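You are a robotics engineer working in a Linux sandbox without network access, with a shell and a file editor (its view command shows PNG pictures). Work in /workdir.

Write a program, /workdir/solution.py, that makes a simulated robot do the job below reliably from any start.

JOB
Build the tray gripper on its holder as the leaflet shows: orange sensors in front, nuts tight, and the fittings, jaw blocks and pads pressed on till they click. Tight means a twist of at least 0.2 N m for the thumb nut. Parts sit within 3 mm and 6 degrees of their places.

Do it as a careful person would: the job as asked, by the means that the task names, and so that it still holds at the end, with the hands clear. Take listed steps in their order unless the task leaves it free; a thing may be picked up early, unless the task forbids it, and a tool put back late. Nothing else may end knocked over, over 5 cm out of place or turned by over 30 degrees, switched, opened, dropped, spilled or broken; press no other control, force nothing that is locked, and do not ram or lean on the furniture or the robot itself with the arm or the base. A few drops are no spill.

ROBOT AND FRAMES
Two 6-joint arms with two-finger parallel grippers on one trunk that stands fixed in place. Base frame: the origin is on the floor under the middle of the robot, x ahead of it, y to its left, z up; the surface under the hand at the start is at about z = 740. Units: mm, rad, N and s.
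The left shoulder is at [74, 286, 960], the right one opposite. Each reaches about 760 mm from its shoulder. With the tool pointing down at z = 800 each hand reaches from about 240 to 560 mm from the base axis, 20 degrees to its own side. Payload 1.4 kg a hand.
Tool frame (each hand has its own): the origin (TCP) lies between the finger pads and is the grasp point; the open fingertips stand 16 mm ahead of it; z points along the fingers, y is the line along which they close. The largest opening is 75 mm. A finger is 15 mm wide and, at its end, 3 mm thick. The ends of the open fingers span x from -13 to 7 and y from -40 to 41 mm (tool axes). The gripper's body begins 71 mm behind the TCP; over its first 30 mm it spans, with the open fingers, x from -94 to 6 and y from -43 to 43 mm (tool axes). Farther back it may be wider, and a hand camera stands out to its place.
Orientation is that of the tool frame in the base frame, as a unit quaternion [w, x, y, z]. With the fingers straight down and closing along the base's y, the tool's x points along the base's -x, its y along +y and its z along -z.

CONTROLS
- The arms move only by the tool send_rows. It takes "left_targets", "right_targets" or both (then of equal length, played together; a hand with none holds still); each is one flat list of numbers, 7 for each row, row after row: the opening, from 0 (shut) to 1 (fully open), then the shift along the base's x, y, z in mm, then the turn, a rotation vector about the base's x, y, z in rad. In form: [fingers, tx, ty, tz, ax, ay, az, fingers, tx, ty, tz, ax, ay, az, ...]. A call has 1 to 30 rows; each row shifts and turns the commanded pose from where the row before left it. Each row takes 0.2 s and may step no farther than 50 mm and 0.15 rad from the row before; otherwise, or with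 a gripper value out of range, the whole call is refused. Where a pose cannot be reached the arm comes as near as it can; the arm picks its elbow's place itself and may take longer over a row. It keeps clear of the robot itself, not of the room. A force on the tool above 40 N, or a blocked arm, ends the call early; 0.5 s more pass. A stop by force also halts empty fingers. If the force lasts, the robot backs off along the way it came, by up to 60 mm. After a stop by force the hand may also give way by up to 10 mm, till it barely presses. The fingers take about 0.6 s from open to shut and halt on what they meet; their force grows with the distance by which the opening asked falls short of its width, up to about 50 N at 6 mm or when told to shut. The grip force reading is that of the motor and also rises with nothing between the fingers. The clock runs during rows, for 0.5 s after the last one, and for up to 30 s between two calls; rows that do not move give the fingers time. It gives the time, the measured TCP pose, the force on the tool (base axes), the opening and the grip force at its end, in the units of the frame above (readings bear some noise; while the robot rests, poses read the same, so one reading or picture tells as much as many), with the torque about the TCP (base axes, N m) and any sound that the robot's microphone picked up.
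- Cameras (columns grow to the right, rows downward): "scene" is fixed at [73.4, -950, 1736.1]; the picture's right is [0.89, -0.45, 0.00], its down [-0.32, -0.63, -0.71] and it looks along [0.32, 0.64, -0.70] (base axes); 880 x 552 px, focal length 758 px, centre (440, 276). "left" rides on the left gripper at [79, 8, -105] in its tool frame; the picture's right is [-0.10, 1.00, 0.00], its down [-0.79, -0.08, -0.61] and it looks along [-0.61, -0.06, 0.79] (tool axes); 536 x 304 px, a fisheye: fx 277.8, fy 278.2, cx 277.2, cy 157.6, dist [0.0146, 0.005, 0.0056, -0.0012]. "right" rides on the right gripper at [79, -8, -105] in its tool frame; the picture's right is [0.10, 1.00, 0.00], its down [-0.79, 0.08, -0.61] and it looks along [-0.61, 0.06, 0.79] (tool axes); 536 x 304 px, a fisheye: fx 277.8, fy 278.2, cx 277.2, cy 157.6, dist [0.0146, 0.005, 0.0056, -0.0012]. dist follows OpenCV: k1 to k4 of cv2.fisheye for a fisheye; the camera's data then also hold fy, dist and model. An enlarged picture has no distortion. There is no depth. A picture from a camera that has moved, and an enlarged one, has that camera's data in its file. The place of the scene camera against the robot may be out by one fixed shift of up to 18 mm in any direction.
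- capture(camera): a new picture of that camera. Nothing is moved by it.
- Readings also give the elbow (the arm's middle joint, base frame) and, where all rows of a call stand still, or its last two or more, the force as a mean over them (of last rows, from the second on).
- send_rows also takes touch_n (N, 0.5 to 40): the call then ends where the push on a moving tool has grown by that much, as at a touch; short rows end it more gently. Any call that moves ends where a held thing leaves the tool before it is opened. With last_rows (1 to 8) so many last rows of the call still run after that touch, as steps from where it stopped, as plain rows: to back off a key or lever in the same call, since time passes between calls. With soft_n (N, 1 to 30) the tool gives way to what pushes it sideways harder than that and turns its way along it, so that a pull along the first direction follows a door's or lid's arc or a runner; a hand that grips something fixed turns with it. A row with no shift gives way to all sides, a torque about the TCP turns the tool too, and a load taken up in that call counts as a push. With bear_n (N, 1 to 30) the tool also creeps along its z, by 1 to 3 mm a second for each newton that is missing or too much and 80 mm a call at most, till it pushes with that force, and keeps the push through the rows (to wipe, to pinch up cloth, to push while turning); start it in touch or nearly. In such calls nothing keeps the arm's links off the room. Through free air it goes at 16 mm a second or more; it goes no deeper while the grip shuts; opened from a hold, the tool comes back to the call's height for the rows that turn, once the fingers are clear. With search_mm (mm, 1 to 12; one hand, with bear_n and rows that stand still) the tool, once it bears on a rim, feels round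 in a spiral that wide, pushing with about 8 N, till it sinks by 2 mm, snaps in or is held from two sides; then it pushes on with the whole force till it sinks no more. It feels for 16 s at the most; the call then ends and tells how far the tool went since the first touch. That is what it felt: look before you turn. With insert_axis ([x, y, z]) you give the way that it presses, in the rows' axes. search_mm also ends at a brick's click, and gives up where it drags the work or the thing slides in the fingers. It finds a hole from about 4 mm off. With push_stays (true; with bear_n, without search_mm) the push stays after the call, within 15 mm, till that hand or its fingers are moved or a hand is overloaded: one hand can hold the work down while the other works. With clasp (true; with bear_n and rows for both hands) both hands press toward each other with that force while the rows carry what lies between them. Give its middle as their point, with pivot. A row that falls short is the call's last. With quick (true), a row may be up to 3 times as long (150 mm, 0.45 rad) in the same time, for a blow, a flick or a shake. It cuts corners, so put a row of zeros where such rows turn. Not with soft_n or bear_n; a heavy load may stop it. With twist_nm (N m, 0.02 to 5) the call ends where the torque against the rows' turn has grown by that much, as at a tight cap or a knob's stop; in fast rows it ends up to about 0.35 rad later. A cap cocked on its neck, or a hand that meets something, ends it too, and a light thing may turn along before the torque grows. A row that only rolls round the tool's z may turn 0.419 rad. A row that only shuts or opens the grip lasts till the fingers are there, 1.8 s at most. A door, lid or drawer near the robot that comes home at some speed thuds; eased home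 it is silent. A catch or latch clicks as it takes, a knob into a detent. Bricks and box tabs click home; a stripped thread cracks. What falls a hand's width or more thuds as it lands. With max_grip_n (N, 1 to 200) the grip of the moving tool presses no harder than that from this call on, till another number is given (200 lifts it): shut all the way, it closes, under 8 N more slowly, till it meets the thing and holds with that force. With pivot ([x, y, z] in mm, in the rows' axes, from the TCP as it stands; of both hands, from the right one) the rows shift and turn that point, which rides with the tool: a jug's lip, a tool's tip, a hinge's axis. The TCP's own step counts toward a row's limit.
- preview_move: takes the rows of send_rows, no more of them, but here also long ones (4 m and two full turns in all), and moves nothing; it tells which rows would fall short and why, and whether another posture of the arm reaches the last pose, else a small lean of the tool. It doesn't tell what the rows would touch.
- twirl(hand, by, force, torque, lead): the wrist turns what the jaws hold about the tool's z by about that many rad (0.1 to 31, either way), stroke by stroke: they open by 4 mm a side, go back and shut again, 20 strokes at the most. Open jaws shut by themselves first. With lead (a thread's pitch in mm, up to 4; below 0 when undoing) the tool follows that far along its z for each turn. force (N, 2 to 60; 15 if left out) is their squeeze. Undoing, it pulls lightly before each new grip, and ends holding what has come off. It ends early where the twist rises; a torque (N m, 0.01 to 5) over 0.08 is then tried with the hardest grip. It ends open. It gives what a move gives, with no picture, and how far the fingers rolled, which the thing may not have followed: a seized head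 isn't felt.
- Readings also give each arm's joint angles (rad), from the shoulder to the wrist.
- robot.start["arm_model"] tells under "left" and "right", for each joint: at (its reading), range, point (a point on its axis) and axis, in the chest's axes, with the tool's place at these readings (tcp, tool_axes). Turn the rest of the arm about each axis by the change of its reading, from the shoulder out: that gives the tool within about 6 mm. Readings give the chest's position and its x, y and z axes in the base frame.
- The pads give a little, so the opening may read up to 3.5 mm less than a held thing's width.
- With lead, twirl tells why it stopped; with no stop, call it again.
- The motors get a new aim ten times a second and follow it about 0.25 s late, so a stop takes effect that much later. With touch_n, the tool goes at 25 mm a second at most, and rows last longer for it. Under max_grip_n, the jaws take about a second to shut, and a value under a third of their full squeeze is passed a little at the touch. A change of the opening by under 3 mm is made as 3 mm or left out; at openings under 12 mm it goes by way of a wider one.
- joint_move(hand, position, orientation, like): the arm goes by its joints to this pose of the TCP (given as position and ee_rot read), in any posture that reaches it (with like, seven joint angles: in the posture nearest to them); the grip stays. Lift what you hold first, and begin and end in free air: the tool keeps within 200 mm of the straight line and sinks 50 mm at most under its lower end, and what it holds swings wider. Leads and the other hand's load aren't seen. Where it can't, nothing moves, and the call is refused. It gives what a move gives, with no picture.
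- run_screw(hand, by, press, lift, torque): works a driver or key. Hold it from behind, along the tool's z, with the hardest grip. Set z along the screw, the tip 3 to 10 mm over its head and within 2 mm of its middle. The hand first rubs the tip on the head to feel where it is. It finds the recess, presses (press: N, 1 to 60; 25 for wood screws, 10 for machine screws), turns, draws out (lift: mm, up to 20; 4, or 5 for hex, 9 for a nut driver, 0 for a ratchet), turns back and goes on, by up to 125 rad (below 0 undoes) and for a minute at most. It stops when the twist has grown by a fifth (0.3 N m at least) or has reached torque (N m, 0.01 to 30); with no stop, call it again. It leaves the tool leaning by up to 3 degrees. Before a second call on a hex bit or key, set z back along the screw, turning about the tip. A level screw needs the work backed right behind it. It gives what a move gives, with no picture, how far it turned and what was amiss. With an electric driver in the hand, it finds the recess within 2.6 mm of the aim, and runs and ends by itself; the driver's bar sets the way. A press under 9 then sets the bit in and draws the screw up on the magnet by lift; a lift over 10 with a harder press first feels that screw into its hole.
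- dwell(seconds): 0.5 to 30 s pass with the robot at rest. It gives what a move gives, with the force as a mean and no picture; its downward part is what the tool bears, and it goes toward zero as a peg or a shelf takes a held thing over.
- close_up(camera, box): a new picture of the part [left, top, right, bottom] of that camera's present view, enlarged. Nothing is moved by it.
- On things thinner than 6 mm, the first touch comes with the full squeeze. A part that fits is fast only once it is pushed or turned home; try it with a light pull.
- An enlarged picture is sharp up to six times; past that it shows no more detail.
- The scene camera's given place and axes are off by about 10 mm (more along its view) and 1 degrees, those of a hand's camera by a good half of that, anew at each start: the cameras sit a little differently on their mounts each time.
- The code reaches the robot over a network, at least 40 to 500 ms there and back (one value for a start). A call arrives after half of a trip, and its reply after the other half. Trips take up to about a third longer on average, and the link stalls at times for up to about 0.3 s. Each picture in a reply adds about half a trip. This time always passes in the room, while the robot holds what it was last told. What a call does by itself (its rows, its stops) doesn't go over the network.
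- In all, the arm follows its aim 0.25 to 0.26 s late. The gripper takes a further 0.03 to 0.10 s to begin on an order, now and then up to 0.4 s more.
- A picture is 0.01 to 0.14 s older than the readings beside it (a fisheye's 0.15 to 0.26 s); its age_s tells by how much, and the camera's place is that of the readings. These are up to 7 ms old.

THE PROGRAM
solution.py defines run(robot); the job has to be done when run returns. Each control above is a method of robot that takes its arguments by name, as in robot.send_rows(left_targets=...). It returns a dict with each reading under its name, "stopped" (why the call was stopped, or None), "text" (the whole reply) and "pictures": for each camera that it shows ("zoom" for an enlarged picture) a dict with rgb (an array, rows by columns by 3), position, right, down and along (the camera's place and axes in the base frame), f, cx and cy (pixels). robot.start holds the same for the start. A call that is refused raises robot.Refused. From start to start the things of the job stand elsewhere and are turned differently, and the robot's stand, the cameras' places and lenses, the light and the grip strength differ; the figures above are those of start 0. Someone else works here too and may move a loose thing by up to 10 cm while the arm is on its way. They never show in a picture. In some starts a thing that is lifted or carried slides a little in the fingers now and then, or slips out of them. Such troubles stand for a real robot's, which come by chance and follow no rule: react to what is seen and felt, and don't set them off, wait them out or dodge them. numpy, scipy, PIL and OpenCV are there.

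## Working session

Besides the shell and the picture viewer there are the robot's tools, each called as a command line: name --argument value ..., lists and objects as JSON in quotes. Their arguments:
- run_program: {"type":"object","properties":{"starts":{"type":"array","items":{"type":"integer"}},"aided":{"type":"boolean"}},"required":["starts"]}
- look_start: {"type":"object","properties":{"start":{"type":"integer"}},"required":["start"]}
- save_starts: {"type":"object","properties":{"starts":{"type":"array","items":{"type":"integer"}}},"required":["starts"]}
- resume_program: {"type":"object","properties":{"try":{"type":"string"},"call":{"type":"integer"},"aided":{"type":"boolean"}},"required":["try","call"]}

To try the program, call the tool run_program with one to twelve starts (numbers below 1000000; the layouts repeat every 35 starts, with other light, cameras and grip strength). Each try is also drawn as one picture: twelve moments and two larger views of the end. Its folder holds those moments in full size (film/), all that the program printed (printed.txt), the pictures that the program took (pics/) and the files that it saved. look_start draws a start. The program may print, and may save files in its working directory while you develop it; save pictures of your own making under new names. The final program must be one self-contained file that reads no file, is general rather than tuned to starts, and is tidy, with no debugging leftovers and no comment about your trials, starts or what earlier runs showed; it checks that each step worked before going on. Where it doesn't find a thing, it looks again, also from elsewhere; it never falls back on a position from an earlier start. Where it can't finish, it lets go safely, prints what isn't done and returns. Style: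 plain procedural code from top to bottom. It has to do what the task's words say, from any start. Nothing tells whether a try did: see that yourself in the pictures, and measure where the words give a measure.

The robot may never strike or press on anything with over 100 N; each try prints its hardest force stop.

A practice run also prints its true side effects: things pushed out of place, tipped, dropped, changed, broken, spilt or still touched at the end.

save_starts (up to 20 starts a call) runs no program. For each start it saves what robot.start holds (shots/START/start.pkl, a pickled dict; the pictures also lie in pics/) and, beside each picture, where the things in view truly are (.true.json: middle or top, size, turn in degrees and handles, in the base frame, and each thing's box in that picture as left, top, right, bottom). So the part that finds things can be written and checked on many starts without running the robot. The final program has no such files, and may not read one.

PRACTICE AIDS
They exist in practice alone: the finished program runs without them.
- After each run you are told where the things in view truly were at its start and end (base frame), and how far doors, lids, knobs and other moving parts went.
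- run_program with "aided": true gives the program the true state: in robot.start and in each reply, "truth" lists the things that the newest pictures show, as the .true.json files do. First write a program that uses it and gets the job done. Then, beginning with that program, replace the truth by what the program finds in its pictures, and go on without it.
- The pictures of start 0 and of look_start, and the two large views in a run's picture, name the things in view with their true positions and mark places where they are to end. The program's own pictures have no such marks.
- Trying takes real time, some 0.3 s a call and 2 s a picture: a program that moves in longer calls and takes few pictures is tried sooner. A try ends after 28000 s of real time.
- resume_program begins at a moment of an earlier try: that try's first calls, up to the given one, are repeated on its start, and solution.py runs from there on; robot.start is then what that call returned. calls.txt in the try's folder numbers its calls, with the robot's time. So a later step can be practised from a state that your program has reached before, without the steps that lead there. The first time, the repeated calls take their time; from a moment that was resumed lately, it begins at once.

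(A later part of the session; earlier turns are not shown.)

```bash
cd /workdir; cat src/55_fallen.py src/60_plan.py
```

```text
# ---------------------------------------------------------------------------------- finding parts that fell

def what_is_new(pic):
    """The picture without the edges of all that is known, and with the distance of the known scene in each pixel."""
    camera, (width, height) = pose(pic["arm"]["camera"]), pic["size"]
    eye, points = camera[:3, 3], table_points(pic, pixel_grid(pic))
    busy = hands_in(pic) + [(SHAPES["leaflet"], pose(t)) for t in things("leaflet")] + [(SHELF, np.eye(4))]
    share = unblocked(eye, points, bodies() + hands_in(pic))
    known = unblocked(eye, points, busy, -2.5) < np.minimum(share + 1e-3, 1)
    depth = share * length(points - eye)
    known |= (depth > 550) | (within_table(eye + share[:, None] * (points - eye)) < -10)
    edges = pic["edges"][0] * (1 - cv2.dilate(full_size(pic, known), np.ones((5, 5))))[..., None]
    for thing in things():
        C = inverse(camera) @ pose(thing)
        points, directions, _ = in_view(pic, SHAPES[thing["kind"]], C, bodies(but=[thing]))
        if len(points):
            strokes = project(pic, apply(C, np.stack([points - 3.5 * directions, points + 3.5 * directions], axis=1)))
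            turns, kept = turns_of(image_edges(pic, C, points, directions)[1]), np.ones((8, height, width), np.uint8)
            thickness = int(3 + 2.5 * pic["f"][0] / length(apply(C, points.mean(0))))
            for k in range(8):
                cv2.polylines(kept[k], strokes[(turns - k + 1) % 8 < 3].round().astype(np.int32), False, 0, thickness)
            edges *= kept.transpose(1, 2, 0)
    return {**pic, **coarser(edges, pic["colours"][0]), "depth": [full_size(pic, depth)[..., None]]}


def attitudes(kind):
    """Many turns in which a part may lie after a fall, most of them near a way in which it can rest."""
    random, rests = world["random"], np.array(KINDS[kind]["rests"])
    count = 500 if KINDS[kind]["sides"] > 2 else 1500
    tilts = frame(turn(random.normal(size=(count, 3)) * random.choice([.05, .2, .5, 1.5], (count, 1))))
    return about(Z, random.uniform(0, 2 * np.pi, count)) @ tilts @ rests[random.integers(len(rests), size=count)]


def lay_on_edges(new, kind, attitude, ways, floors, turns):
    """Lays a part, turned like that, so that its outline runs through an edge pixel, for each of these pixels (its ray,
    the point of the known scene behind it and its edge's turn). Gives the best score, with its frame."""
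    body, random, camera = SHAPES[kind], world["random"], pose(new["arm"]["camera"])
    eye, T = camera[:3, 3], resting(kind, attitude, *floors[:, :2].mean(0))
    points, directions = outline(body, apply(inverse(T), eye))
    keep, patches = random.permutation(len(points))[:60], coloured(body, T[2, :3])
    patches = random.permutation(patches[(unit(apply(inverse(T), eye) - patches[:, :3]) * patches[:, 3:6]).sum(1) > .2])[:25]
    wanted = turns_of(image_edges(new, inverse(camera) @ T, points[keep], directions[keep])[1])
    every = apply(T, np.vstack([points[keep], patches[:, :3]]))
    chosen = every[((wanted == turns[:, None]) + random.random((len(turns), len(keep)))).argmax(1)]
    heights = chosen[:, 2] + (floors[:, 2] - TABLE) * (random.random(len(turns)) < .7)
    moves = eye + ways * ((heights - eye[2]) / np.minimum(ways[:, 2], -.05))[:, None] - chosen
    seen = apply(inverse(camera), every + moves[:, None])
    pixels, n = project(new, seen), len(keep)
    shown = inside(new, pixels) & (length(seen) < look_up(new["depth"], 0, pixels, 0) + 3)
    level = int(np.clip(np.log2(.08 * body["radius"] * new["f"][0] / length(seen[:, 0]).mean()), 0, 4))
    edges = np.where(shown[:, :n], look_up(new["edges"], level, pixels[:, :n], wanted), .15)
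    colours = np.where(shown[:, n:], look_up(new["colours"], max(level - 1, 0), pixels[:, n:], patches[:, 6].astype(int)), .4)
    scores = edges.mean(1) + .4 * (colours.sum(1) + 1) / (len(patches) + 2)
    return scores.max(), shift(moves[scores.argmax()]) @ T


def cast_about(new, kind):
    """Different frames at which a part would explain the new edges of a picture."""
    body, random, camera = SHAPES[kind], world["random"], pose(new["arm"]["camera"])
    strength, tinged = new["edges"][0].max(2), cv2.dilate(new["colours"][0][..., KINDS[kind]["colour"]], np.ones((7, 7)))
    odds = (strength ** 2 * (strength > .15) * (1 + 8 * tinged)).ravel().astype(float) + 1e-12
    rows, columns = np.unravel_index(random.choice(len(odds), 4000, p=odds / odds.sum()), strength.shape)
    ways = rays(new, np.c_[columns, rows]) @ camera[:3, :3].T
    floors, turns = camera[:3, 3] + ways * new["depth"][0][rows, columns], new["edges"][0][rows, columns].argmax(1)
    guesses, found = [], []
    for attitude in attitudes(kind):
        near = random.choice(np.argsort(length(floors - random.choice(floors)))[:random.integers(200, 4000)], 200)
        guesses.append(lay_on_edges(new, kind, attitude, ways[near], floors[near], turns[near]))
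    for _, T in sorted(guesses, key=lambda guess: -guess[0]):
        if len(found) < 24 and all(length(apply(T - U, body["middle"])) > .3 * body["radius"] or T[:3, 2] @ U[:3, 2] < .96 for U in found):
            found.append(T)
    return found


def room_for(kind, T, obstacles):
    """How far a part at the frames T keeps from the table and the obstacles."""
    return clearance(apply(T, np.vstack([SHAPES[kind]["edges"][:, :3], SHAPES[kind]["patches"][:, :3]])), 0., obstacles, 20)


def support(kind, fit, sight):
    """Adds to a fit the frame near it, along the line of sight, at which the part touches something or sticks
    in a fixture's hole, and how far off that is."""
    for fixture in things(*KIT):
        for home in (pose(fixture) @ T for part, T in KIT[fixture["kind"]] if part == kind):
            tip = inverse(home) @ fit["T"]
            if -3 < tip[2, 3] < KINDS[kind]["travel"] - 1.5 and length(tip[:2, 3]) < (12 if kind == "plate" else 5) and tip[2, 2] > .9:
                return fit.update(on=fixture, off=0.)
    slides = np.arange(-12., 12.5)
    frames = shift(np.outer(slides, sight)) @ fit["T"]
    firm, every = (room_for(kind, frames, obstacles) for obstacles in (bodies(but=loose_things()), bodies()))
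    off = np.abs(slides) + 3 * (np.maximum(-firm - .5, 0) + np.maximum(every - .5, 0))
    fit.update(on=None, off=off.min(), T=frames[off.argmin()])


def fallen_fits(pic, kind, starts):
    """Fits of a part that may lie anyhow in a picture, at these frames or at others, the best first."""
    body, new, camera = SHAPES[kind], what_is_new(pic), pose(pic["arm"]["camera"])
    homes = [pose(fixture) @ T @ shift(share * KINDS[kind]["travel"] * Z)
             for fixture in things(*KIT) for part, T in KIT[fixture["kind"]] if part == kind for share in (0, .6)]
    fits = []
    for T in starts + homes + cast_about(new, kind):
        fit = match(new, body, inverse(camera) @ T, spread(body["middle"], .15 * body["radius"], 10), bodies())
        if fit and fit["edges"] > .4 and (fit := match(new, body, fit["C"], spread(body["middle"], .04 * body["radius"], 3), bodies())):
            pixels, normals, _ = image_edges(pic, fit["C"], *in_view(pic, body, fit["C"], bodies())[:2])
            fit.update(T=camera @ fit["C"], new=(look_up(new["edges"], 1, pixels, turns_of(normals)) > .25).sum() / (len(pixels) + 1))
            support(kind, fit, unit(apply(fit["T"], body["middle"]) - camera[:3, 3]))
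            fits.append(fit)
    fits = [f for f in fits if f["count"] > 20 and min(f["edges"], f["colours"] + .2, f["new"] + .1) > .6 and f["off"] < 25]
    return sorted(fits, key=lambda fit: .3 * fit["off"] / fit["scale"] - merit(fit) - 20 * fit["new"])


def find_fallen(pic, thing, starts):
    """Looks in a close-up for a part that may lie anyhow, and takes in its place. Tells whether it is there."""
    kind = thing["kind"]
    for fit in fallen_fits(pic, kind, starts):
        edges, new = fit["edges"] + world["lenience"], fit["new"] + world["lenience"]
        if (min(edges, new) > .72 and fit["count"] * (edges - .62) > 8 and fit["off"] < 8 + 6 * fit["scale"]
                and (fit["colours"] > .7 or fit["count"] * (edges - .75) > 14)):
            put(thing, None, fit["T"], np.eye(6))
            put(thing, None, fit["T"], play(thing, (10, 10, 3 if fit["on"] else 1), 12))
            accept(pic, thing, fit)
            attach(thing, fit["on"])
            turn_over(pic, thing)
            for other in loose_things():
                if other is not thing and room_for(kind, pose(thing), [(SHAPES[other["kind"]], pose(other))]) < -5:
                    forget(other)
            return True
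    return False


# ---------------------------------------------------------------------------------- keeping clear

def finger_at(z, column):
    return np.interp(z, FINGER[::-1, 0], FINGER[::-1, column])


def hand_balls(hand):
    """Balls that fill a gripper: x, y, z, radius, and the side to which they move as it opens."""
    balls = [(x, y, -76, 15, 0) for x in (-85, -59, -32, -6) for y in (-33, -11, 11, 33)]
    balls += [(-44, 0, -110, 33, 0), (-44, 0, -140, 33, 0), (89, 8 if hand == "left" else -8, -119, 16, 0)]
    balls += [(x, 0, -119, 10, 0) for x in (0, 22, 44, 66)]
    for z in (14.8, 11.5, 7.5, 2.5, -3, -10, -18, -27, -37, -50):
        r, back = finger_at(z, 2) / 2, finger_at(z, 1)
        for x in np.linspace(back + r, 6 - r, int((6 - back - 2 * r) / (2.5 + 1.5 * r)) + 2):
            balls += [(x, side * r, z, r, side) for side in (-1, 1)]
    return np.array(balls, float)


BALLS = {hand: hand_balls(hand) for hand in HANDS}


def balls_at(hand, T, gap):
    """The centres and radii of a gripper's balls; the farther from the tips, the more room they are given."""
    balls = BALLS[hand]
    centres = balls[:, :3] + np.multiply.outer(np.multiply.outer(gap, balls[:, 4] / 2), Y)
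    return apply(T, centres), balls[:, 3] + .03 * length(balls[:, :3] - 16 * Z).clip(10, 120) - .3


def arm_balls(hand, q):
    joints = skeleton(hand, q)[1]
    elbow, cuff, wrist = (joints[..., i, None, :] for i in (2, 3, 4))
    return np.concatenate([elbow + (cuff - elbow) * np.linspace(0, 1, 6)[:, None], wrist], axis=-2), np.r_[np.full(6, 50.), 46.]


def distance_to(body, points):
    """A lower bound for how far points, in a shape's frame, are from it."""
    best = np.inf
    for planes, (low, high) in zip(body["planes"], body["boxes"]):
        boxed = length(np.maximum(0, np.maximum(low - points, points - high)))
        depth = depth_outside(planes, points)
        best = np.minimum(best, np.where(boxed > 0, np.maximum(depth, boxed), depth))
    return best


def clearance(centres, radii, obstacles, enough):
    """For each set of balls, how far it keeps from the table and the obstacles, up to enough."""
    points, radii = centres.reshape(-1, 3), np.broadcast_to(radii, centres.shape[:-1]).ravel()
    room = np.minimum(points[:, 2] - radii - TABLE, enough)
    x, y, floor, reach = points[:, 0].copy(), points[:, 1].copy(), points[:, 2] - radii - enough, radii + enough
    for body, T in obstacles:
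        corners = apply(T, body["corners"])
        low, high = corners.min(0), corners.max(0)
        near = np.flatnonzero((floor < high[2]) & (np.abs(y - (low[1] + high[1]) / 2) < reach + (high[1] - low[1]) / 2))
        near = near[np.abs(x[near] - (low[0] + high[0]) / 2) < reach[near] + (high[0] - low[0]) / 2]
        if len(near):
            room[near] = np.minimum(room[near], distance_to(body, apply(inverse(T), points[near])) - radii[near])
    return room.reshape(centres.shape[:-1]).min(-1)


def robot_clearance(hand, T, gap, obstacles, enough, load=None):
    """How far an arm with its tool at the frames T keeps from the obstacles; load: points that ride on the tool."""
    sets = [balls_at(hand, T, gap), arm_balls(hand, joints_for(hand, T)[0])]
    sets += [] if load is None else [(apply(T, load), np.zeros(len(load)))]
    return clearance(np.concatenate([s[0] for s in sets], axis=-2), np.concatenate([s[1] for s in sets]), obstacles, enough)


def bias_of(arm, read=None):
    """By how much an arm's joints truly stand off their readings."""
    read = arm["read"] if read is None else read
    return joints_for(arm["name"], locate_hand(arm, read)[0])[0] - joints_for(arm["name"], read)[0]


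def load_points(arm):
    if arm["holds"] is None:
        return None
    body = SHAPES[arm["holds"]["kind"]]
    return apply(relation(arm["holds"], arm)[0], np.vstack([body["corners"][::3], body["edges"][::4, :3]]))


def shortest_route(costs):
    """The cheapest chain of stops from stop 0 to stop 1, or None."""
    best, before = costs[0].copy(), np.zeros(len(costs), int)
    for _ in range(4):
        through = best[:, None] + costs
        before = np.where(through.min(0) < best - 1e-9, through.argmin(0), before)
        best = np.minimum(best, through.min(0))
    route = [1]
    while route[0]:
        route.insert(0, before[route[0]])
    return route if np.isfinite(best[1]) else None


def stops_near(arm, T):
    """Joint values through which a tool may leave the frame T, or come to it."""
    inward, end = unit((BASE[arm["name"]] - T[:3, 3]) * [1, 1, 0]), joints_for(arm["name"], T)[0]
    stops = [shift(up * Z + back * inward) @ T for up in (0, 40, 90, 160) for back in (0, 70, 150) if up or back]
    stops += [shift(up * Z) @ T @ shift(-45 * Z) for up in (0, 50)]
    q, margin = joints_for(arm["name"], np.array(stops), bias_of(arm))
    return [*q[margin > 0], *(np.r_[end[0], upper, 1.4, wrist, end[4] / 2, end[5]] for upper, wrist in ((0, 1.1), (.25, .5)))]


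def odd_stops(arm, T, is_clear):
    """Stops in any direction that a hemmed-in tool can reach from the frame T, the highest first."""
    end = joints_for(arm["name"], T)[0]
    q = end + world["random"].normal(size=(150, 6)) * [.2, .2, .25, .3, .3, .3]
    q = np.clip(q, LOWEST + bias_of(arm), HIGHEST + bias_of(arm))
    heights = balls_at(arm["name"], skeleton(arm["name"], q)[0], 0.)[0][..., 2].min(1)
    return [stop for stop in q[np.argsort(-heights)[:90]] if is_clear(end, stop, 3)][:8]


def find_path(arm, goal, gap):
    """Joint values that lead an arm's tool to the frame goal and keep clear, or None."""
    hand, load, other = arm["name"], load_points(arm), other_arm(arm)
    obstacles, ends = bodies(but=[arm["holds"]]) + [(hand_shape(other["gap"]), pose(other))], np.array([pose(arm), goal])
    tight, low = (robot_clearance(hand, ends, gap, *args, load) - 1 for args in ((obstacles, 14), ([], 60)))

    def effort(a, b):
        tips = skeleton(hand, a)[0][..., :3, 3] - skeleton(hand, b)[0][..., :3, 3]
        return np.maximum(length(tips) / 300, np.abs(a - b).max(-1) * .9) + .15

    def is_clear(a, b, ample):
        """The room that is asked for grows from what there is at the ends; with ample room, so does the height,
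        and a load stays over the table."""
        T = skeleton(hand, np.linspace(a, b, int(effort(a, b) * 30) + 2))[0]
        away = length(T[:, None, :3, 3] - ends[:, :3, 3])
        if ample > 10 and (robot_clearance(hand, T, gap, [], 60, load) < np.minimum(55, (low + .3 * away).min(1))).any():
            return False
        if ample > 3 and load is not None and within_table(T[:, :3, 3]).min() < min(50, within_table(ends[:, :3, 3]).min() - 5):
            return False
        needed = np.minimum(ample, (tight + .002 * (ample - 3) ** 2 * away).min(1))
        return (robot_clearance(hand, T, gap, obstacles, 14, load) >= needed).all()

    q = np.array([*joints_for(hand, ends)[0], *stops_near(arm, ends[0]), *stops_near(arm, ends[1])])
    for i, ample in enumerate((13, 8, 8, 3)):
        if i == 2:
            q = np.array([*q, *odd_stops(arm, ends[0], is_clear), *odd_stops(arm, ends[1], is_clear)])
        costs, checked = effort(q[:, None], q), set()
        while route := shortest_route(costs):
            legs = [leg for leg in zip(route, route[1:]) if leg not in checked]
            if not legs:
                return q[route]
            for a, b in legs:
                checked |= {(a, b), (b, a)}
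                if not is_clear(q[a], q[b], ample):
                    costs[a, b] = costs[b, a] = np.inf
                    break
    return None


# ---------------------------------------------------------------------------------- choosing grips

BACK_OFF = 42.  # how far the open hand backs off a part along the fingers


def grips_of(kind):
    """The ways to hold a part: tool frames in the part's frame, the widths and the costs."""
    if kind in world["grips"]:
        return world["grips"][kind]
    body, facts, found = SHAPES[kind], KINDS[kind], []
    for point, axis, width, halves, cost in facts["pinches"]:
        grid = np.meshgrid(*(np.linspace(-h, h, int(2 * h) + 1) for h in halves))
        pinched = np.stack(grid, axis=-1).reshape(-1, 3) + point
        anchors = [depth * Z for depth in (2, 8, 12.5, 16.5)] + [(x, 0, 15.3) for x in (-5, 5) if 2 in halves]
        for y in (axis,) if facts["sides"] > 2 else (axis, -axis):
            z = X if axis[2] else -Z
            for R in turn(np.outer(np.arange(40) * 9 * DEG, y)) @ np.c_[np.cross(y, z), y, z]:
                for anchor in anchors:
                    T = frame(R, point - R @ anchor)
                    u, _, w = apply(inverse(T), pinched).T
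                    touching = pinched[(u < 5.6) & (u > finger_at(w, 1) + .4) & (w < 15.6) & (w > -16)]
                    hold = np.sqrt(12 * touching.var(0).sum()) if len(touching) > 2 else 0
                    if hold > 3:
                        lever = length((touching.mean(0) - body["middle"]) * (1 - np.abs(axis)))
                        found.append((T, width, cost + (14 + 4 * facts["mass"] * lever) / hold))
    frames, widths, costs = (np.array(column) for column in zip(*found))
    centres, _ = balls_at("left", frames, widths + 1.5)
    radii = BALLS["left"][:, 3] + 5 * (BALLS["left"][:, 4] == 0)
    fine = (distance_to(body, centres) - radii).min(1) > 0
    world["grips"][kind] = {"frames": frames[fine], "widths": widths[fine], "costs": costs[fine]}
    return world["grips"][kind]


def opening_for(width, skew=0.):
    return np.minimum(width + 10. + 70 * abs(skew), 75.)


def skewed(thing, skew):
    """A turn of a part about the vertical through its middle, in its own frame."""
    centre = SHAPES[thing["kind"]]["middle"]
    return shift(centre) @ about(pose(thing)[2, :3], skew) @ shift(-centre)


def spins_of(kind, seated=False):
    sides = ROUND if seated and kind == "nut" else KINDS[kind]["sides"]
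    return about(Z, np.arange(sides) * 2 * np.pi / sides)


def posture_costs(hand, tools, way_out, bias, slack=0.):
    """What it costs to work with the tool at these frames, apart from obstacles; infinite out of reach."""
    margin = joints_for(hand, tools, bias)[1] + .04 * slack
    near = margin > 0
    for T in (tools[near] @ shift(-BACK_OFF * Z), shift(way_out) @ tools[near]):
        margin[near] = np.minimum(margin[near], joints_for(hand, T, bias)[1] + .02 + .04 * slack)
    view = np.arcsin(tools[..., 2, :3] @ unit(np.array([79., 0., -105.])))
    costs = ((view - 46 * DEG) / (30 * DEG)) ** 2 + 2 * tools[..., 2, 1] ** 2 + .1 / (np.maximum(margin, 0) + .03)
    return np.where(margin > .025, costs, np.inf)


def tool_costs(hand, tools, gaps, way_out, obstacles, slack=0.):
    """What it costs to take or leave a part with the tool at these frames; infinite where the arm cannot.
    A slack of 1 gives up the safety margins."""
    cost = posture_costs(hand, tools, way_out, bias_of(world[hand]), slack)
    gaps = np.broadcast_to(gaps, cost.shape)
    for before, after, needed in ((0 * Z, 0 * Z, 1.), (0 * Z, -BACK_OFF * Z, 4.), (way_out, 0 * Z, 2.), (0 * Z, -.4 * BACK_OFF * Z, 1.5)):
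        near = np.isfinite(cost)
        if near.any():
            room = robot_clearance(hand, shift(before) @ tools[near] @ shift(after), gaps[near], obstacles, 8) - needed + 1.3 * slack
            cost[near] += np.where(room > 0, .5 / (np.abs(room) + .3), np.inf)
    return cost


def station_costs(thing, T, way_out, seated=False, slack=0., skew=0.):
    """The cost of taking or leaving a part at the frame T, by arm, grip and spin of the part.
    With a skew, the fingers come at that angle about the vertical, so that they turn the part as they shut."""
    grips, obstacles = grips_of(thing["kind"]), bodies(but=[] if skew else [thing])
    tools = T @ skewed(thing, skew) @ spins_of(thing["kind"], seated) @ grips["frames"][:, None]
    gaps = opening_for(grips["widths"], skew)[:, None]
    return np.array([tool_costs(hand, tools, gaps, way_out, obstacles, slack) for hand in HANDS])


def way_out_of(thing):
    """The shift that frees a part from where it is."""
    if thing["on"] is None:
        return 30 * Z
    return pose(thing)[:3, 2] * (KINDS[thing["kind"]]["travel"] + 12)


def seat_of(step):
    return pose(step["on"]) @ step["seat"]


def way_to(step, beyond=12.):
    """The shift from a seat to where a part is clear of it by that much."""
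    return seat_of(step)[:3, 2] * (KINDS[step["kind"]]["travel"] + beyond)


def free_spots(thing):
    """Open places on the table, spread over its near part."""
    grid = np.stack(np.meshgrid(np.arange(290, 561, 18.), np.arange(-468, 469, 18.), [TABLE + 5]), axis=-1).reshape(-1, 3)
    room = np.min([distance_to(body, apply(inverse(T), grid)) for body, T in bodies(but=[thing])], axis=0)
    room = np.minimum(np.minimum(room, within_table(grid) - 25) - SHAPES[thing["kind"]]["radius"], 70)
    cells = (grid[:, 0] > 420) * 100 + np.round(grid[:, 1] / 150)
    best = [np.flatnonzero(cells == c)[room[cells == c].argmax()] for c in np.unique(cells)]
    return [grid[i, :2] for i in best if room[i] > 14]


def layovers(thing):
    """Frames in which a part may be set down on its way, with rough costs by arm and grip."""
    kind, grips, spots = thing["kind"], grips_of(thing["kind"]), free_spots(thing)
    frames, costs = [], []
    for rest, price in LAYOVERS[kind]:
        upright_round = KINDS[kind]["sides"] > 2 and abs(rest[2, 2]) > .9
        places = np.array([resting(kind, about(Z, yaw * DEG) @ rest, *spot) for spot in spots
                           for yaw in range(0, 1 if upright_round else 360, 20)])
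        tools = spins_of(kind)[:None if KINDS[kind]["sides"] > 2 else 1] @ grips["frames"][:, None]
        gaps = np.broadcast_to(opening_for(grips["widths"])[:, None], tools.shape[:2])
        room = clearance(*balls_at("left", places[0] @ tools, gaps), [], 8) - 1
        cost = np.full((len(places), 2) + room.shape, np.inf, np.float32)
        for i, hand in enumerate(HANDS):
            postures = posture_costs(hand, places[:, None] @ tools[room > 0], 30 * Z, bias_of(world[hand]))
            cost[:, i][:, room > 0] = postures + .5 / (room[room > 0] + .3) + price / 2
        frames.append(places)
        costs.append(cost.min(-1))
    return np.concatenate(frames), np.concatenate(costs), np.repeat([p for _, p in LAYOVERS[kind]], [len(f) for f in frames])


def plan(thing, seat, at_seat, shunned, slack, skew):
    """The next leg of a part's way to its seat: cost, arm, grip, where it goes and whether that is the seat."""
    kind, grips, leg = thing["kind"], grips_of(thing["kind"]), 5.
    start = station_costs(thing, pose(thing), way_out_of(thing), False, slack, skew)
    taking = start.min(-1) + grips["costs"] + shunned
    if not np.isfinite(taking.min() + at_seat.min()):
        return None
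    onward, stop = at_seat.min(-1), np.full(taking.shape, -1)
    exact = {}
    if (taking + onward).min() > taking.min() + onward.min() + leg + 2:
        frames, rough, prices = layovers(thing)
        middles = apply(frames, SHAPES[kind]["middle"])
        for tries in range(31):
            rough[~np.isin(np.arange(len(frames)), list(exact))] += np.inf if tries == 30 else 0
            onward, stop, routes = at_seat.min(-1), np.full(taking.shape, -1), []
            for _ in range(3):
                leaving = (rough + (onward + grips["costs"])).reshape(len(frames), -1)
                routes.append((stop, leaving.argmin(1)))
                through = rough + (leaving.min(1) + leg)[:, None, None]
                stop = np.where(through.min(0) < onward, through.argmin(0), stop)
                onward = np.minimum(onward, through.min(0))
            unsure, i = [], stop.flat[(taking + onward).argmin()]
            for earlier, choices in routes[::-1]:
                if i >= 0:
                    unsure += [i] * (i not in exact)
                    i = earlier.flat[choices[i]]
            for i in unsure:
                rough[(length(middles - middles[i]) < 40) & ~np.isin(np.arange(len(frames)), list(exact))] += .15
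                exact[i] = station_costs(thing, frames[i], 30 * Z)
                rough[i] = exact[i].min(-1) + prices[i] / 2
            if not unsure:
                break
    h, g = np.unravel_index((taking + onward).argmin(), taking.shape)
    if not np.isfinite(taking[h, g] + onward[h, g]):
        return None
    i, spin = stop[h, g], skewed(thing, skew) @ spins_of(kind)[start[h, g].argmin()]
    target = seat @ spins_of(kind, True)[at_seat[h, g].argmin()] if i < 0 else frames[i] @ spins_of(kind)[exact[i][h, g].argmin()]
    return {"cost": taking[h, g] + onward[h, g], "arm": world[HANDS[h]], "spin": spin, "grip": grips["frames"][g],
            "width": grips["widths"][g], "slack": slack, "skew": skew, "target": target, "final": i < 0}


def next_leg(step, shunned):
    """The part that is best taken for a step and its next leg, by bolder grips where there is no safe one. None if there is none."""
    parts = [t for t in things(step["kind"]) if not t["done"]]
    for slack, skews in ((0, [0]), (1, [0]), (.5, [-15, 15]), (2, [0]), (1, [-30, 30]), (1.5, [-45, 45])) if parts else ():
        at_seat = station_costs(parts[0], seat_of(step), way_to(step), True, slack)
        legs = [(t, leg) for t in parts for skew in skews if t["on"] is None or not skew
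                if (leg := plan(t, seat_of(step), at_seat, shunned, slack, skew * DEG))]
        if legs:
            return min(legs, key=lambda pair: pair[1]["cost"])
    return None
```

```bash
cd /workdir; cat src/70_motion.py
```

```text
# ---------------------------------------------------------------------------------- moving

def tool_reading(reply, hand):
    w, x, y, z = reply[hand + "_ee_rot"]
    return frame(Rotation.from_quat([x, y, z, w]).as_matrix(), reply[hand + "_position"])


def listen(reply):
    world["clicks"] += any(sound in str(reply.get("heard", "")) for sound in ("snap", "click"))


def note(reply):
    """Takes over the readings of a reply."""
    for hand in HANDS:
        arm = world[hand]
        arm.update(read=tool_reading(reply, hand), gap=reply[hand + "_finger_gap"], force=np.array(reply[hand + "_force"]))
        if arm["holds"] and arm["gap"] < max(arm["width"] - 5, 1):
            forget(arm["holds"])
            arm["holds"] = None
    listen(reply)


def send(arm, frames=(), rest=1, shut=(), start=None, **options):
    """Sends the tool through frames, given as it would read them, with the fingers shut in those rows.
    Its aim is taken to be at start, or else where it is. Gives the last reply."""
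    hand, before = arm["name"], arm["read"]
    frames = np.array([before if start is None else start, *frames])
    steps = [np.r_[b[:3, 3] - a[:3, 3], turn_vector(b[:3, :3] @ a[:3, :3].T)] for a, b in zip(frames, frames[1:])]
    rows = [[arm["opening"] * (i not in shut), *map(float, step)] for i, step in enumerate(steps + [np.zeros(6)] * rest)]
    for i in range(0, len(rows), 30):
        reply = world["robot"].send_rows(**{hand + "_targets": sum(rows[i:i + 30], [])}, **options)
        note(reply)
        if reply["stopped"]:
            break
    free = len(frames) > 1 and start is None and not reply["stopped"]
    q = joints_for(hand, frames if free else np.array([before, arm["read"]]))[0]
    for change in np.diff(q, axis=0):
        arm["lag"] = np.clip(arm["lag"] + change / .0016, -1, 1)
    shake(arm, np.abs(q[-1] - q[0]).max(), .02)
    return reply


def set_jaws(arm, gap):
    arm["opening"] = float(gap) / 75
    return send(arm)


def glide(arm, goal, pace=14., **options):
    """Moves the tool straight to a frame, by that many mm a row."""
    start, end = arm["read"], reading_for(arm, goal)
    count = int(max(length(end[:3, 3] - start[:3, 3]) / pace, angle_between(start, end) / .08)) + 1
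    return send(arm, between(start, end, count), **options)


def miss(arm, goal, point=16 * Z):
    """How far a point of the tool is from where it would be with the tool at goal, and the angle between the two."""
    T = pose(arm)
    return length(apply(T, point) - apply(goal, point)), angle_between(T, goal)


def creep(arm, goal, within, point=16 * Z):
    """Glides to a frame, and corrects once more if the joints' friction leaves the tool off it."""
    for _ in range(2):
        distance, angle = miss(arm, goal, point)
        if distance < within and angle < within * DEG:
            break
        share = 1 - .25 * (distance < 2)
        if glide(arm, pose(arm) @ twist(share * untwist(inverse(pose(arm)) @ goal)))["stopped"]:
            break


def push(arm, way, force, pace=3.):
    """Moves the tool by up to way, until it meets that force. Tells whether it did."""
    start, count = arm["read"], int(length(way) / pace) + 1
    if send(arm, shift(np.outer(np.arange(1, count + 1) / count, way)) @ start, 0, touch_n=force)["stopped"]:
        return True
    beyond = start[:3, 3] + way - arm["read"][:3, 3]
    if length(beyond) > 2.5:
        send(arm, shift(np.outer([-.5, -1], beyond)) @ arm["read"], 0)
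    return False


def lean(arm, force, point, ahead=0., wiggle=0.):
    """Goes a few mm ahead, presses with a point of the tool, wiggles sideways by so many mm, and eases off again.
    Each joint's aim is set off by just what it gives under that force, so nothing is twisted or pushed aside."""
    hand, as_read = arm["name"], arm["read"] @ inverse(pose(arm))
    force = as_read[:3, :3] @ force
    there = shift(ahead * unit(force)) @ arm["read"]
    q = joints_for(hand, there)[0]
    _, points, axes = skeleton(hand, q)
    give = np.cross(axes, apply(as_read, point) - points) @ force / STIFFNESS
    give = np.clip(q + give, np.minimum(q, LOWEST), np.maximum(q, HIGHEST)) - q
    count = int(max(length(force) / 6 + 1, np.abs(give).sum() / .1)) + 1
    aims = [*between(arm["read"], there, 2)] if ahead else []
    aims += [*skeleton(hand, q + np.outer(np.arange(1, count + 1) / count, give))[0]]
    if wiggle:
        circle = turn(np.outer(np.arange(9) * 2 * np.pi / 5, unit(force))) @ unit(np.cross(force, X))
        aims += [*(shift(wiggle * np.r_[.5, .7, .8, .9, 1, 1, 1, 1, 0][:, None] * circle) @ aims[-1])]
    if not send(arm, aims, start=arm["read"])["stopped"]:
        send(arm, between(aims[-1], arm["read"], count), 0, start=aims[-1])


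def follow(arm, path):
    """Goes along true joint values, more slowly round their corners."""
    hand, q = arm["name"], [path[0]]
    for a, b in zip(path, path[1:]):
        T = skeleton(hand, np.linspace(a, b, 41))[0]
        turns = angle_between(T[1:], T[:-1])
        way = np.r_[0, np.cumsum(np.maximum(length(np.diff(T[:, :3, 3], axis=0)) / 44, turns / .13))]
        spent = np.r_[0, np.cumsum(np.diff(way) / np.minimum(.4 + .6 * np.minimum(way[1:], way[-1] - way[:-1]), 1))]
        q += list(np.linspace(a, b, 41)[0] + np.outer(
            np.interp(np.linspace(0, spent[-1], int(spent[-1]) + 2)[1:], spent, np.linspace(0, 1, 41)), b - a))
    biases = np.linspace(bias_of(arm), bias_of(arm, reading_for(arm, skeleton(hand, path[-1])[0])), len(q))
    return not send(arm, skeleton(hand, np.array(q) - biases)[0][1:], rest=2)["stopped"]


def travel(arm, goal, gap=None):
    """Takes the tool to a frame on a free way, with the other arm parked. Opens empty fingers to gap on the way."""
    other = other_arm(arm)
    if not other["parked"] and goal is not None:
        travel(other, None)
    arm["parked"] = goal is None
    goal = skeleton(arm["name"], PARKED[arm["name"]])[0] if goal is None else goal
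    load = arm["holds"]
    if gap is not None:
        arm["opening"] = float(gap) / 75
    for _ in range(2):
        path = find_path(arm, goal, max(arm["gap"], gap or 0))
        if path is None or arm["holds"] is not load:
            return False
        if follow(arm, path) and miss(arm, goal)[0] < 6:
            return arm["holds"] is load
    return False


# ---------------------------------------------------------------------------------- looking

def snap(arm, pixels=None, least=45):
    """A picture of an arm's camera: the whole view, or a close-up that takes in these pixels of it."""
    robot, hand = world["robot"], arm["name"]
    world["pictures"] += 1
    if pixels is None:
        reply = robot.capture(camera=hand)
    else:
        size = arm["lens"]["size"]
        low, high = np.clip(pixels.min(0), 0, size), np.clip(pixels.max(0), 0, size)
        half = int(np.clip((high - low).max() / 2 + 8, least, size[1] / 2))
        centre = np.clip((low + high) / 2, half, size - half).astype(int)
        reply = robot.close_up(camera=hand, box=np.r_[centre - half, centre + half].tolist())
    listen(reply)
    return read_picture(arm, reply["pictures"][hand if pixels is None else "zoom"])


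def look_at(arm, points, but=(), least=70):
    """A close-up of points in the base frame, with the bearings that it gives taken in."""
    pic = snap(arm, project(arm["lens"], apply(inverse(pose(arm["camera"])), points)), least)
    observe_fingers(pic)
    take_bearings(pic, but)
    return pic


def corners_of(thing):
    return apply(pose(thing), SHAPES[thing["kind"]]["corners"])


def missing():
    """The kinds of which some thing's place is not known, those that are easily told first."""
    return [kind for kind in KINDS if any(t["kind"] == kind and not t["known"] for t in world["things"])]


def sight(arm, T, points, obstacles=None):
    """How well, from 0 to 1, an arm's camera sees points with the tool at the frames T. With obstacles, for one frame."""
    camera = T @ arm["camera"]["base"]
    seen = apply(inverse(camera), points)
    pixels = project(arm["lens"], seen)
    well = inside(arm["lens"], pixels, 25) * (pixels[..., 1] < arm["lens"]["centre"][1] + 20) * np.clip(1.7 - length(seen) / 300, 0, 1)
    return well if obstacles is None else well * ~hidden(camera[:3, 3], points, obstacles + [(hand_shape(75), T)])


def go_and_see(points, been, but=()):
    """Takes the camera that can do it best to a new place from which these points show. Gives its arm, or None."""
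    views, obstacles = [], bodies(but)
    for arm in (world[hand] for hand in HANDS if not world[hand]["holds"]):
        q = world["random"].uniform((-1.4, -.4, .6, 0, -.8, -1.6), (1.4, 1.3, 2.4, 1.4, .8, 1.6), (6000, 6))
        tools = skeleton(arm["name"], q)[0]
        eyes = tools @ arm["camera"]["base"]
        fine = (tools[:, 2, 3] > TABLE + 90) & (tools[:, 0, 3] > 240) & (eyes[:, 2, 2] < -.5)
        tools = tools[fine & np.all([length(eyes[:, :3, 3] - eye) > 110 for eye in been + [0 * Z]], axis=0)]
        tools = tools[np.argsort(-sight(arm, tools, points).mean(1) + .1 * length(tools[:, :3, 3] - points.mean(0)) / 300)[:60]]
        tools = tools[robot_clearance(arm["name"], tools, 75., bodies(), 30) > 25][:14]
        views += [(sight(arm, T, points, obstacles).mean() + .05 * (not arm["parked"]), arm, T) for T in tools]
    for _, arm, T in sorted(views, key=lambda view: -view[0])[:3]:
        if travel(arm, T, 75):
            been.append(pose(arm["camera"])[:3, 3])
            return arm
    return None


def lookout_points():
    """The points of TABLE_GRID, lifted out of the fixtures."""
    covered = np.any([distance_to(body, apply(inverse(T), TABLE_GRID)) < 2 for body, T in bodies()], axis=0)
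    return TABLE_GRID + 24 * covered[:, None] * Z


def inspect(arm, pic):
    """Recognises the fixtures in a whole view, and loose parts in close-ups of the spots that are left."""
    observe_fingers(pic)
    if take_bearings(pic):
        forget_the_gone(pic)
    free = recognise(pic, [kind for kind in missing() if kind in FIXTURES])
    note_table(pic)
    eye = pose(arm["camera"])[:3, 3]
    world["unseen"] *= 1 - .8 * sight(arm, pose(arm), lookout_points(), bodies())
    for pixels, _ in blobs(pic, (free > 1) & (pic["colours"][0][..., GREEN] == 0))[:14]:
        distance = length(table_points(pic, pixels).mean(0) - eye)
        if not missing() or distance > 480 or (free[tuple(pixels.astype(int).T[::-1])] > 0).mean() < .4:
            continue
        close = snap(arm, pixels, int(np.clip(18000 / distance, 45, 70)))
        take_bearings(close)
        recognise(close, missing())
        free = open_pixels(pic)


def inspect_for(arm, pic, thing):
    """Takes close-ups of the places in a whole view at which a fallen part may lie."""
    body, tried = SHAPES[thing["kind"]], []
    for fit in fallen_fits(pic, thing["kind"], []):
        place = apply(fit["T"], body["middle"])
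        if len(tried) < 4 and all(length(place - other) > 30 for other in tried):
            tried.append(place)
            if find_fallen(look_at(arm, apply(fit["T"], body["corners"]), least=55), thing, [fit["T"]]):
                return


def viewpoints():
    """Tool frames, high over the table, from which the cameras see all of it."""
    rows = ((270, 990, 0), (400, 975, 12), (500, 955, 28))
    order = ((0, 170), (0, 420), (1, 420), (1, 170), (2, 170), (2, 420))
    return [(world[hand], shift((rows[i][0], side * y, rows[i][1])) @ about(Y, (180 - rows[i][2]) * DEG))
            for hand, side in (("right", -1), ("left", 1)) for i, y in order]


def survey():
    """Looks over the whole table for all things."""
    for arm, T in viewpoints():
        if missing() and travel(arm, T, 75):
            inspect(arm, snap(arm))
    seek(KINDS, 5)


def seek(kinds, views):
    """Looks where missing things are most likely to be, from ever new places and ever less strictly, until all of these kinds are found."""
    been = []
    for _ in range(views):
        lost = [t for t in world["things"] if t["kind"] in kinds and not t["known"]]
        if not lost:
            return
        points = lookout_points()
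        odds = sum(.05 if t["last"] is None else .004 + np.exp(-.5 * (length((points - t["last"])[:, :2]) / 75) ** 2) for t in lost)
        odds = odds * world["unseen"] * (within_table(points) > -1)
        if arm := go_and_see(world["random"].choice(points, 120, p=odds / odds.sum()), been):
            pic = snap(arm)
            inspect(arm, pic)
            for thing in lost:
                if not thing["known"] and thing["kind"] not in FIXTURES:
                    inspect_for(arm, pic, thing)
        world["lenience"] = min(world["lenience"] + .015, .1)
```

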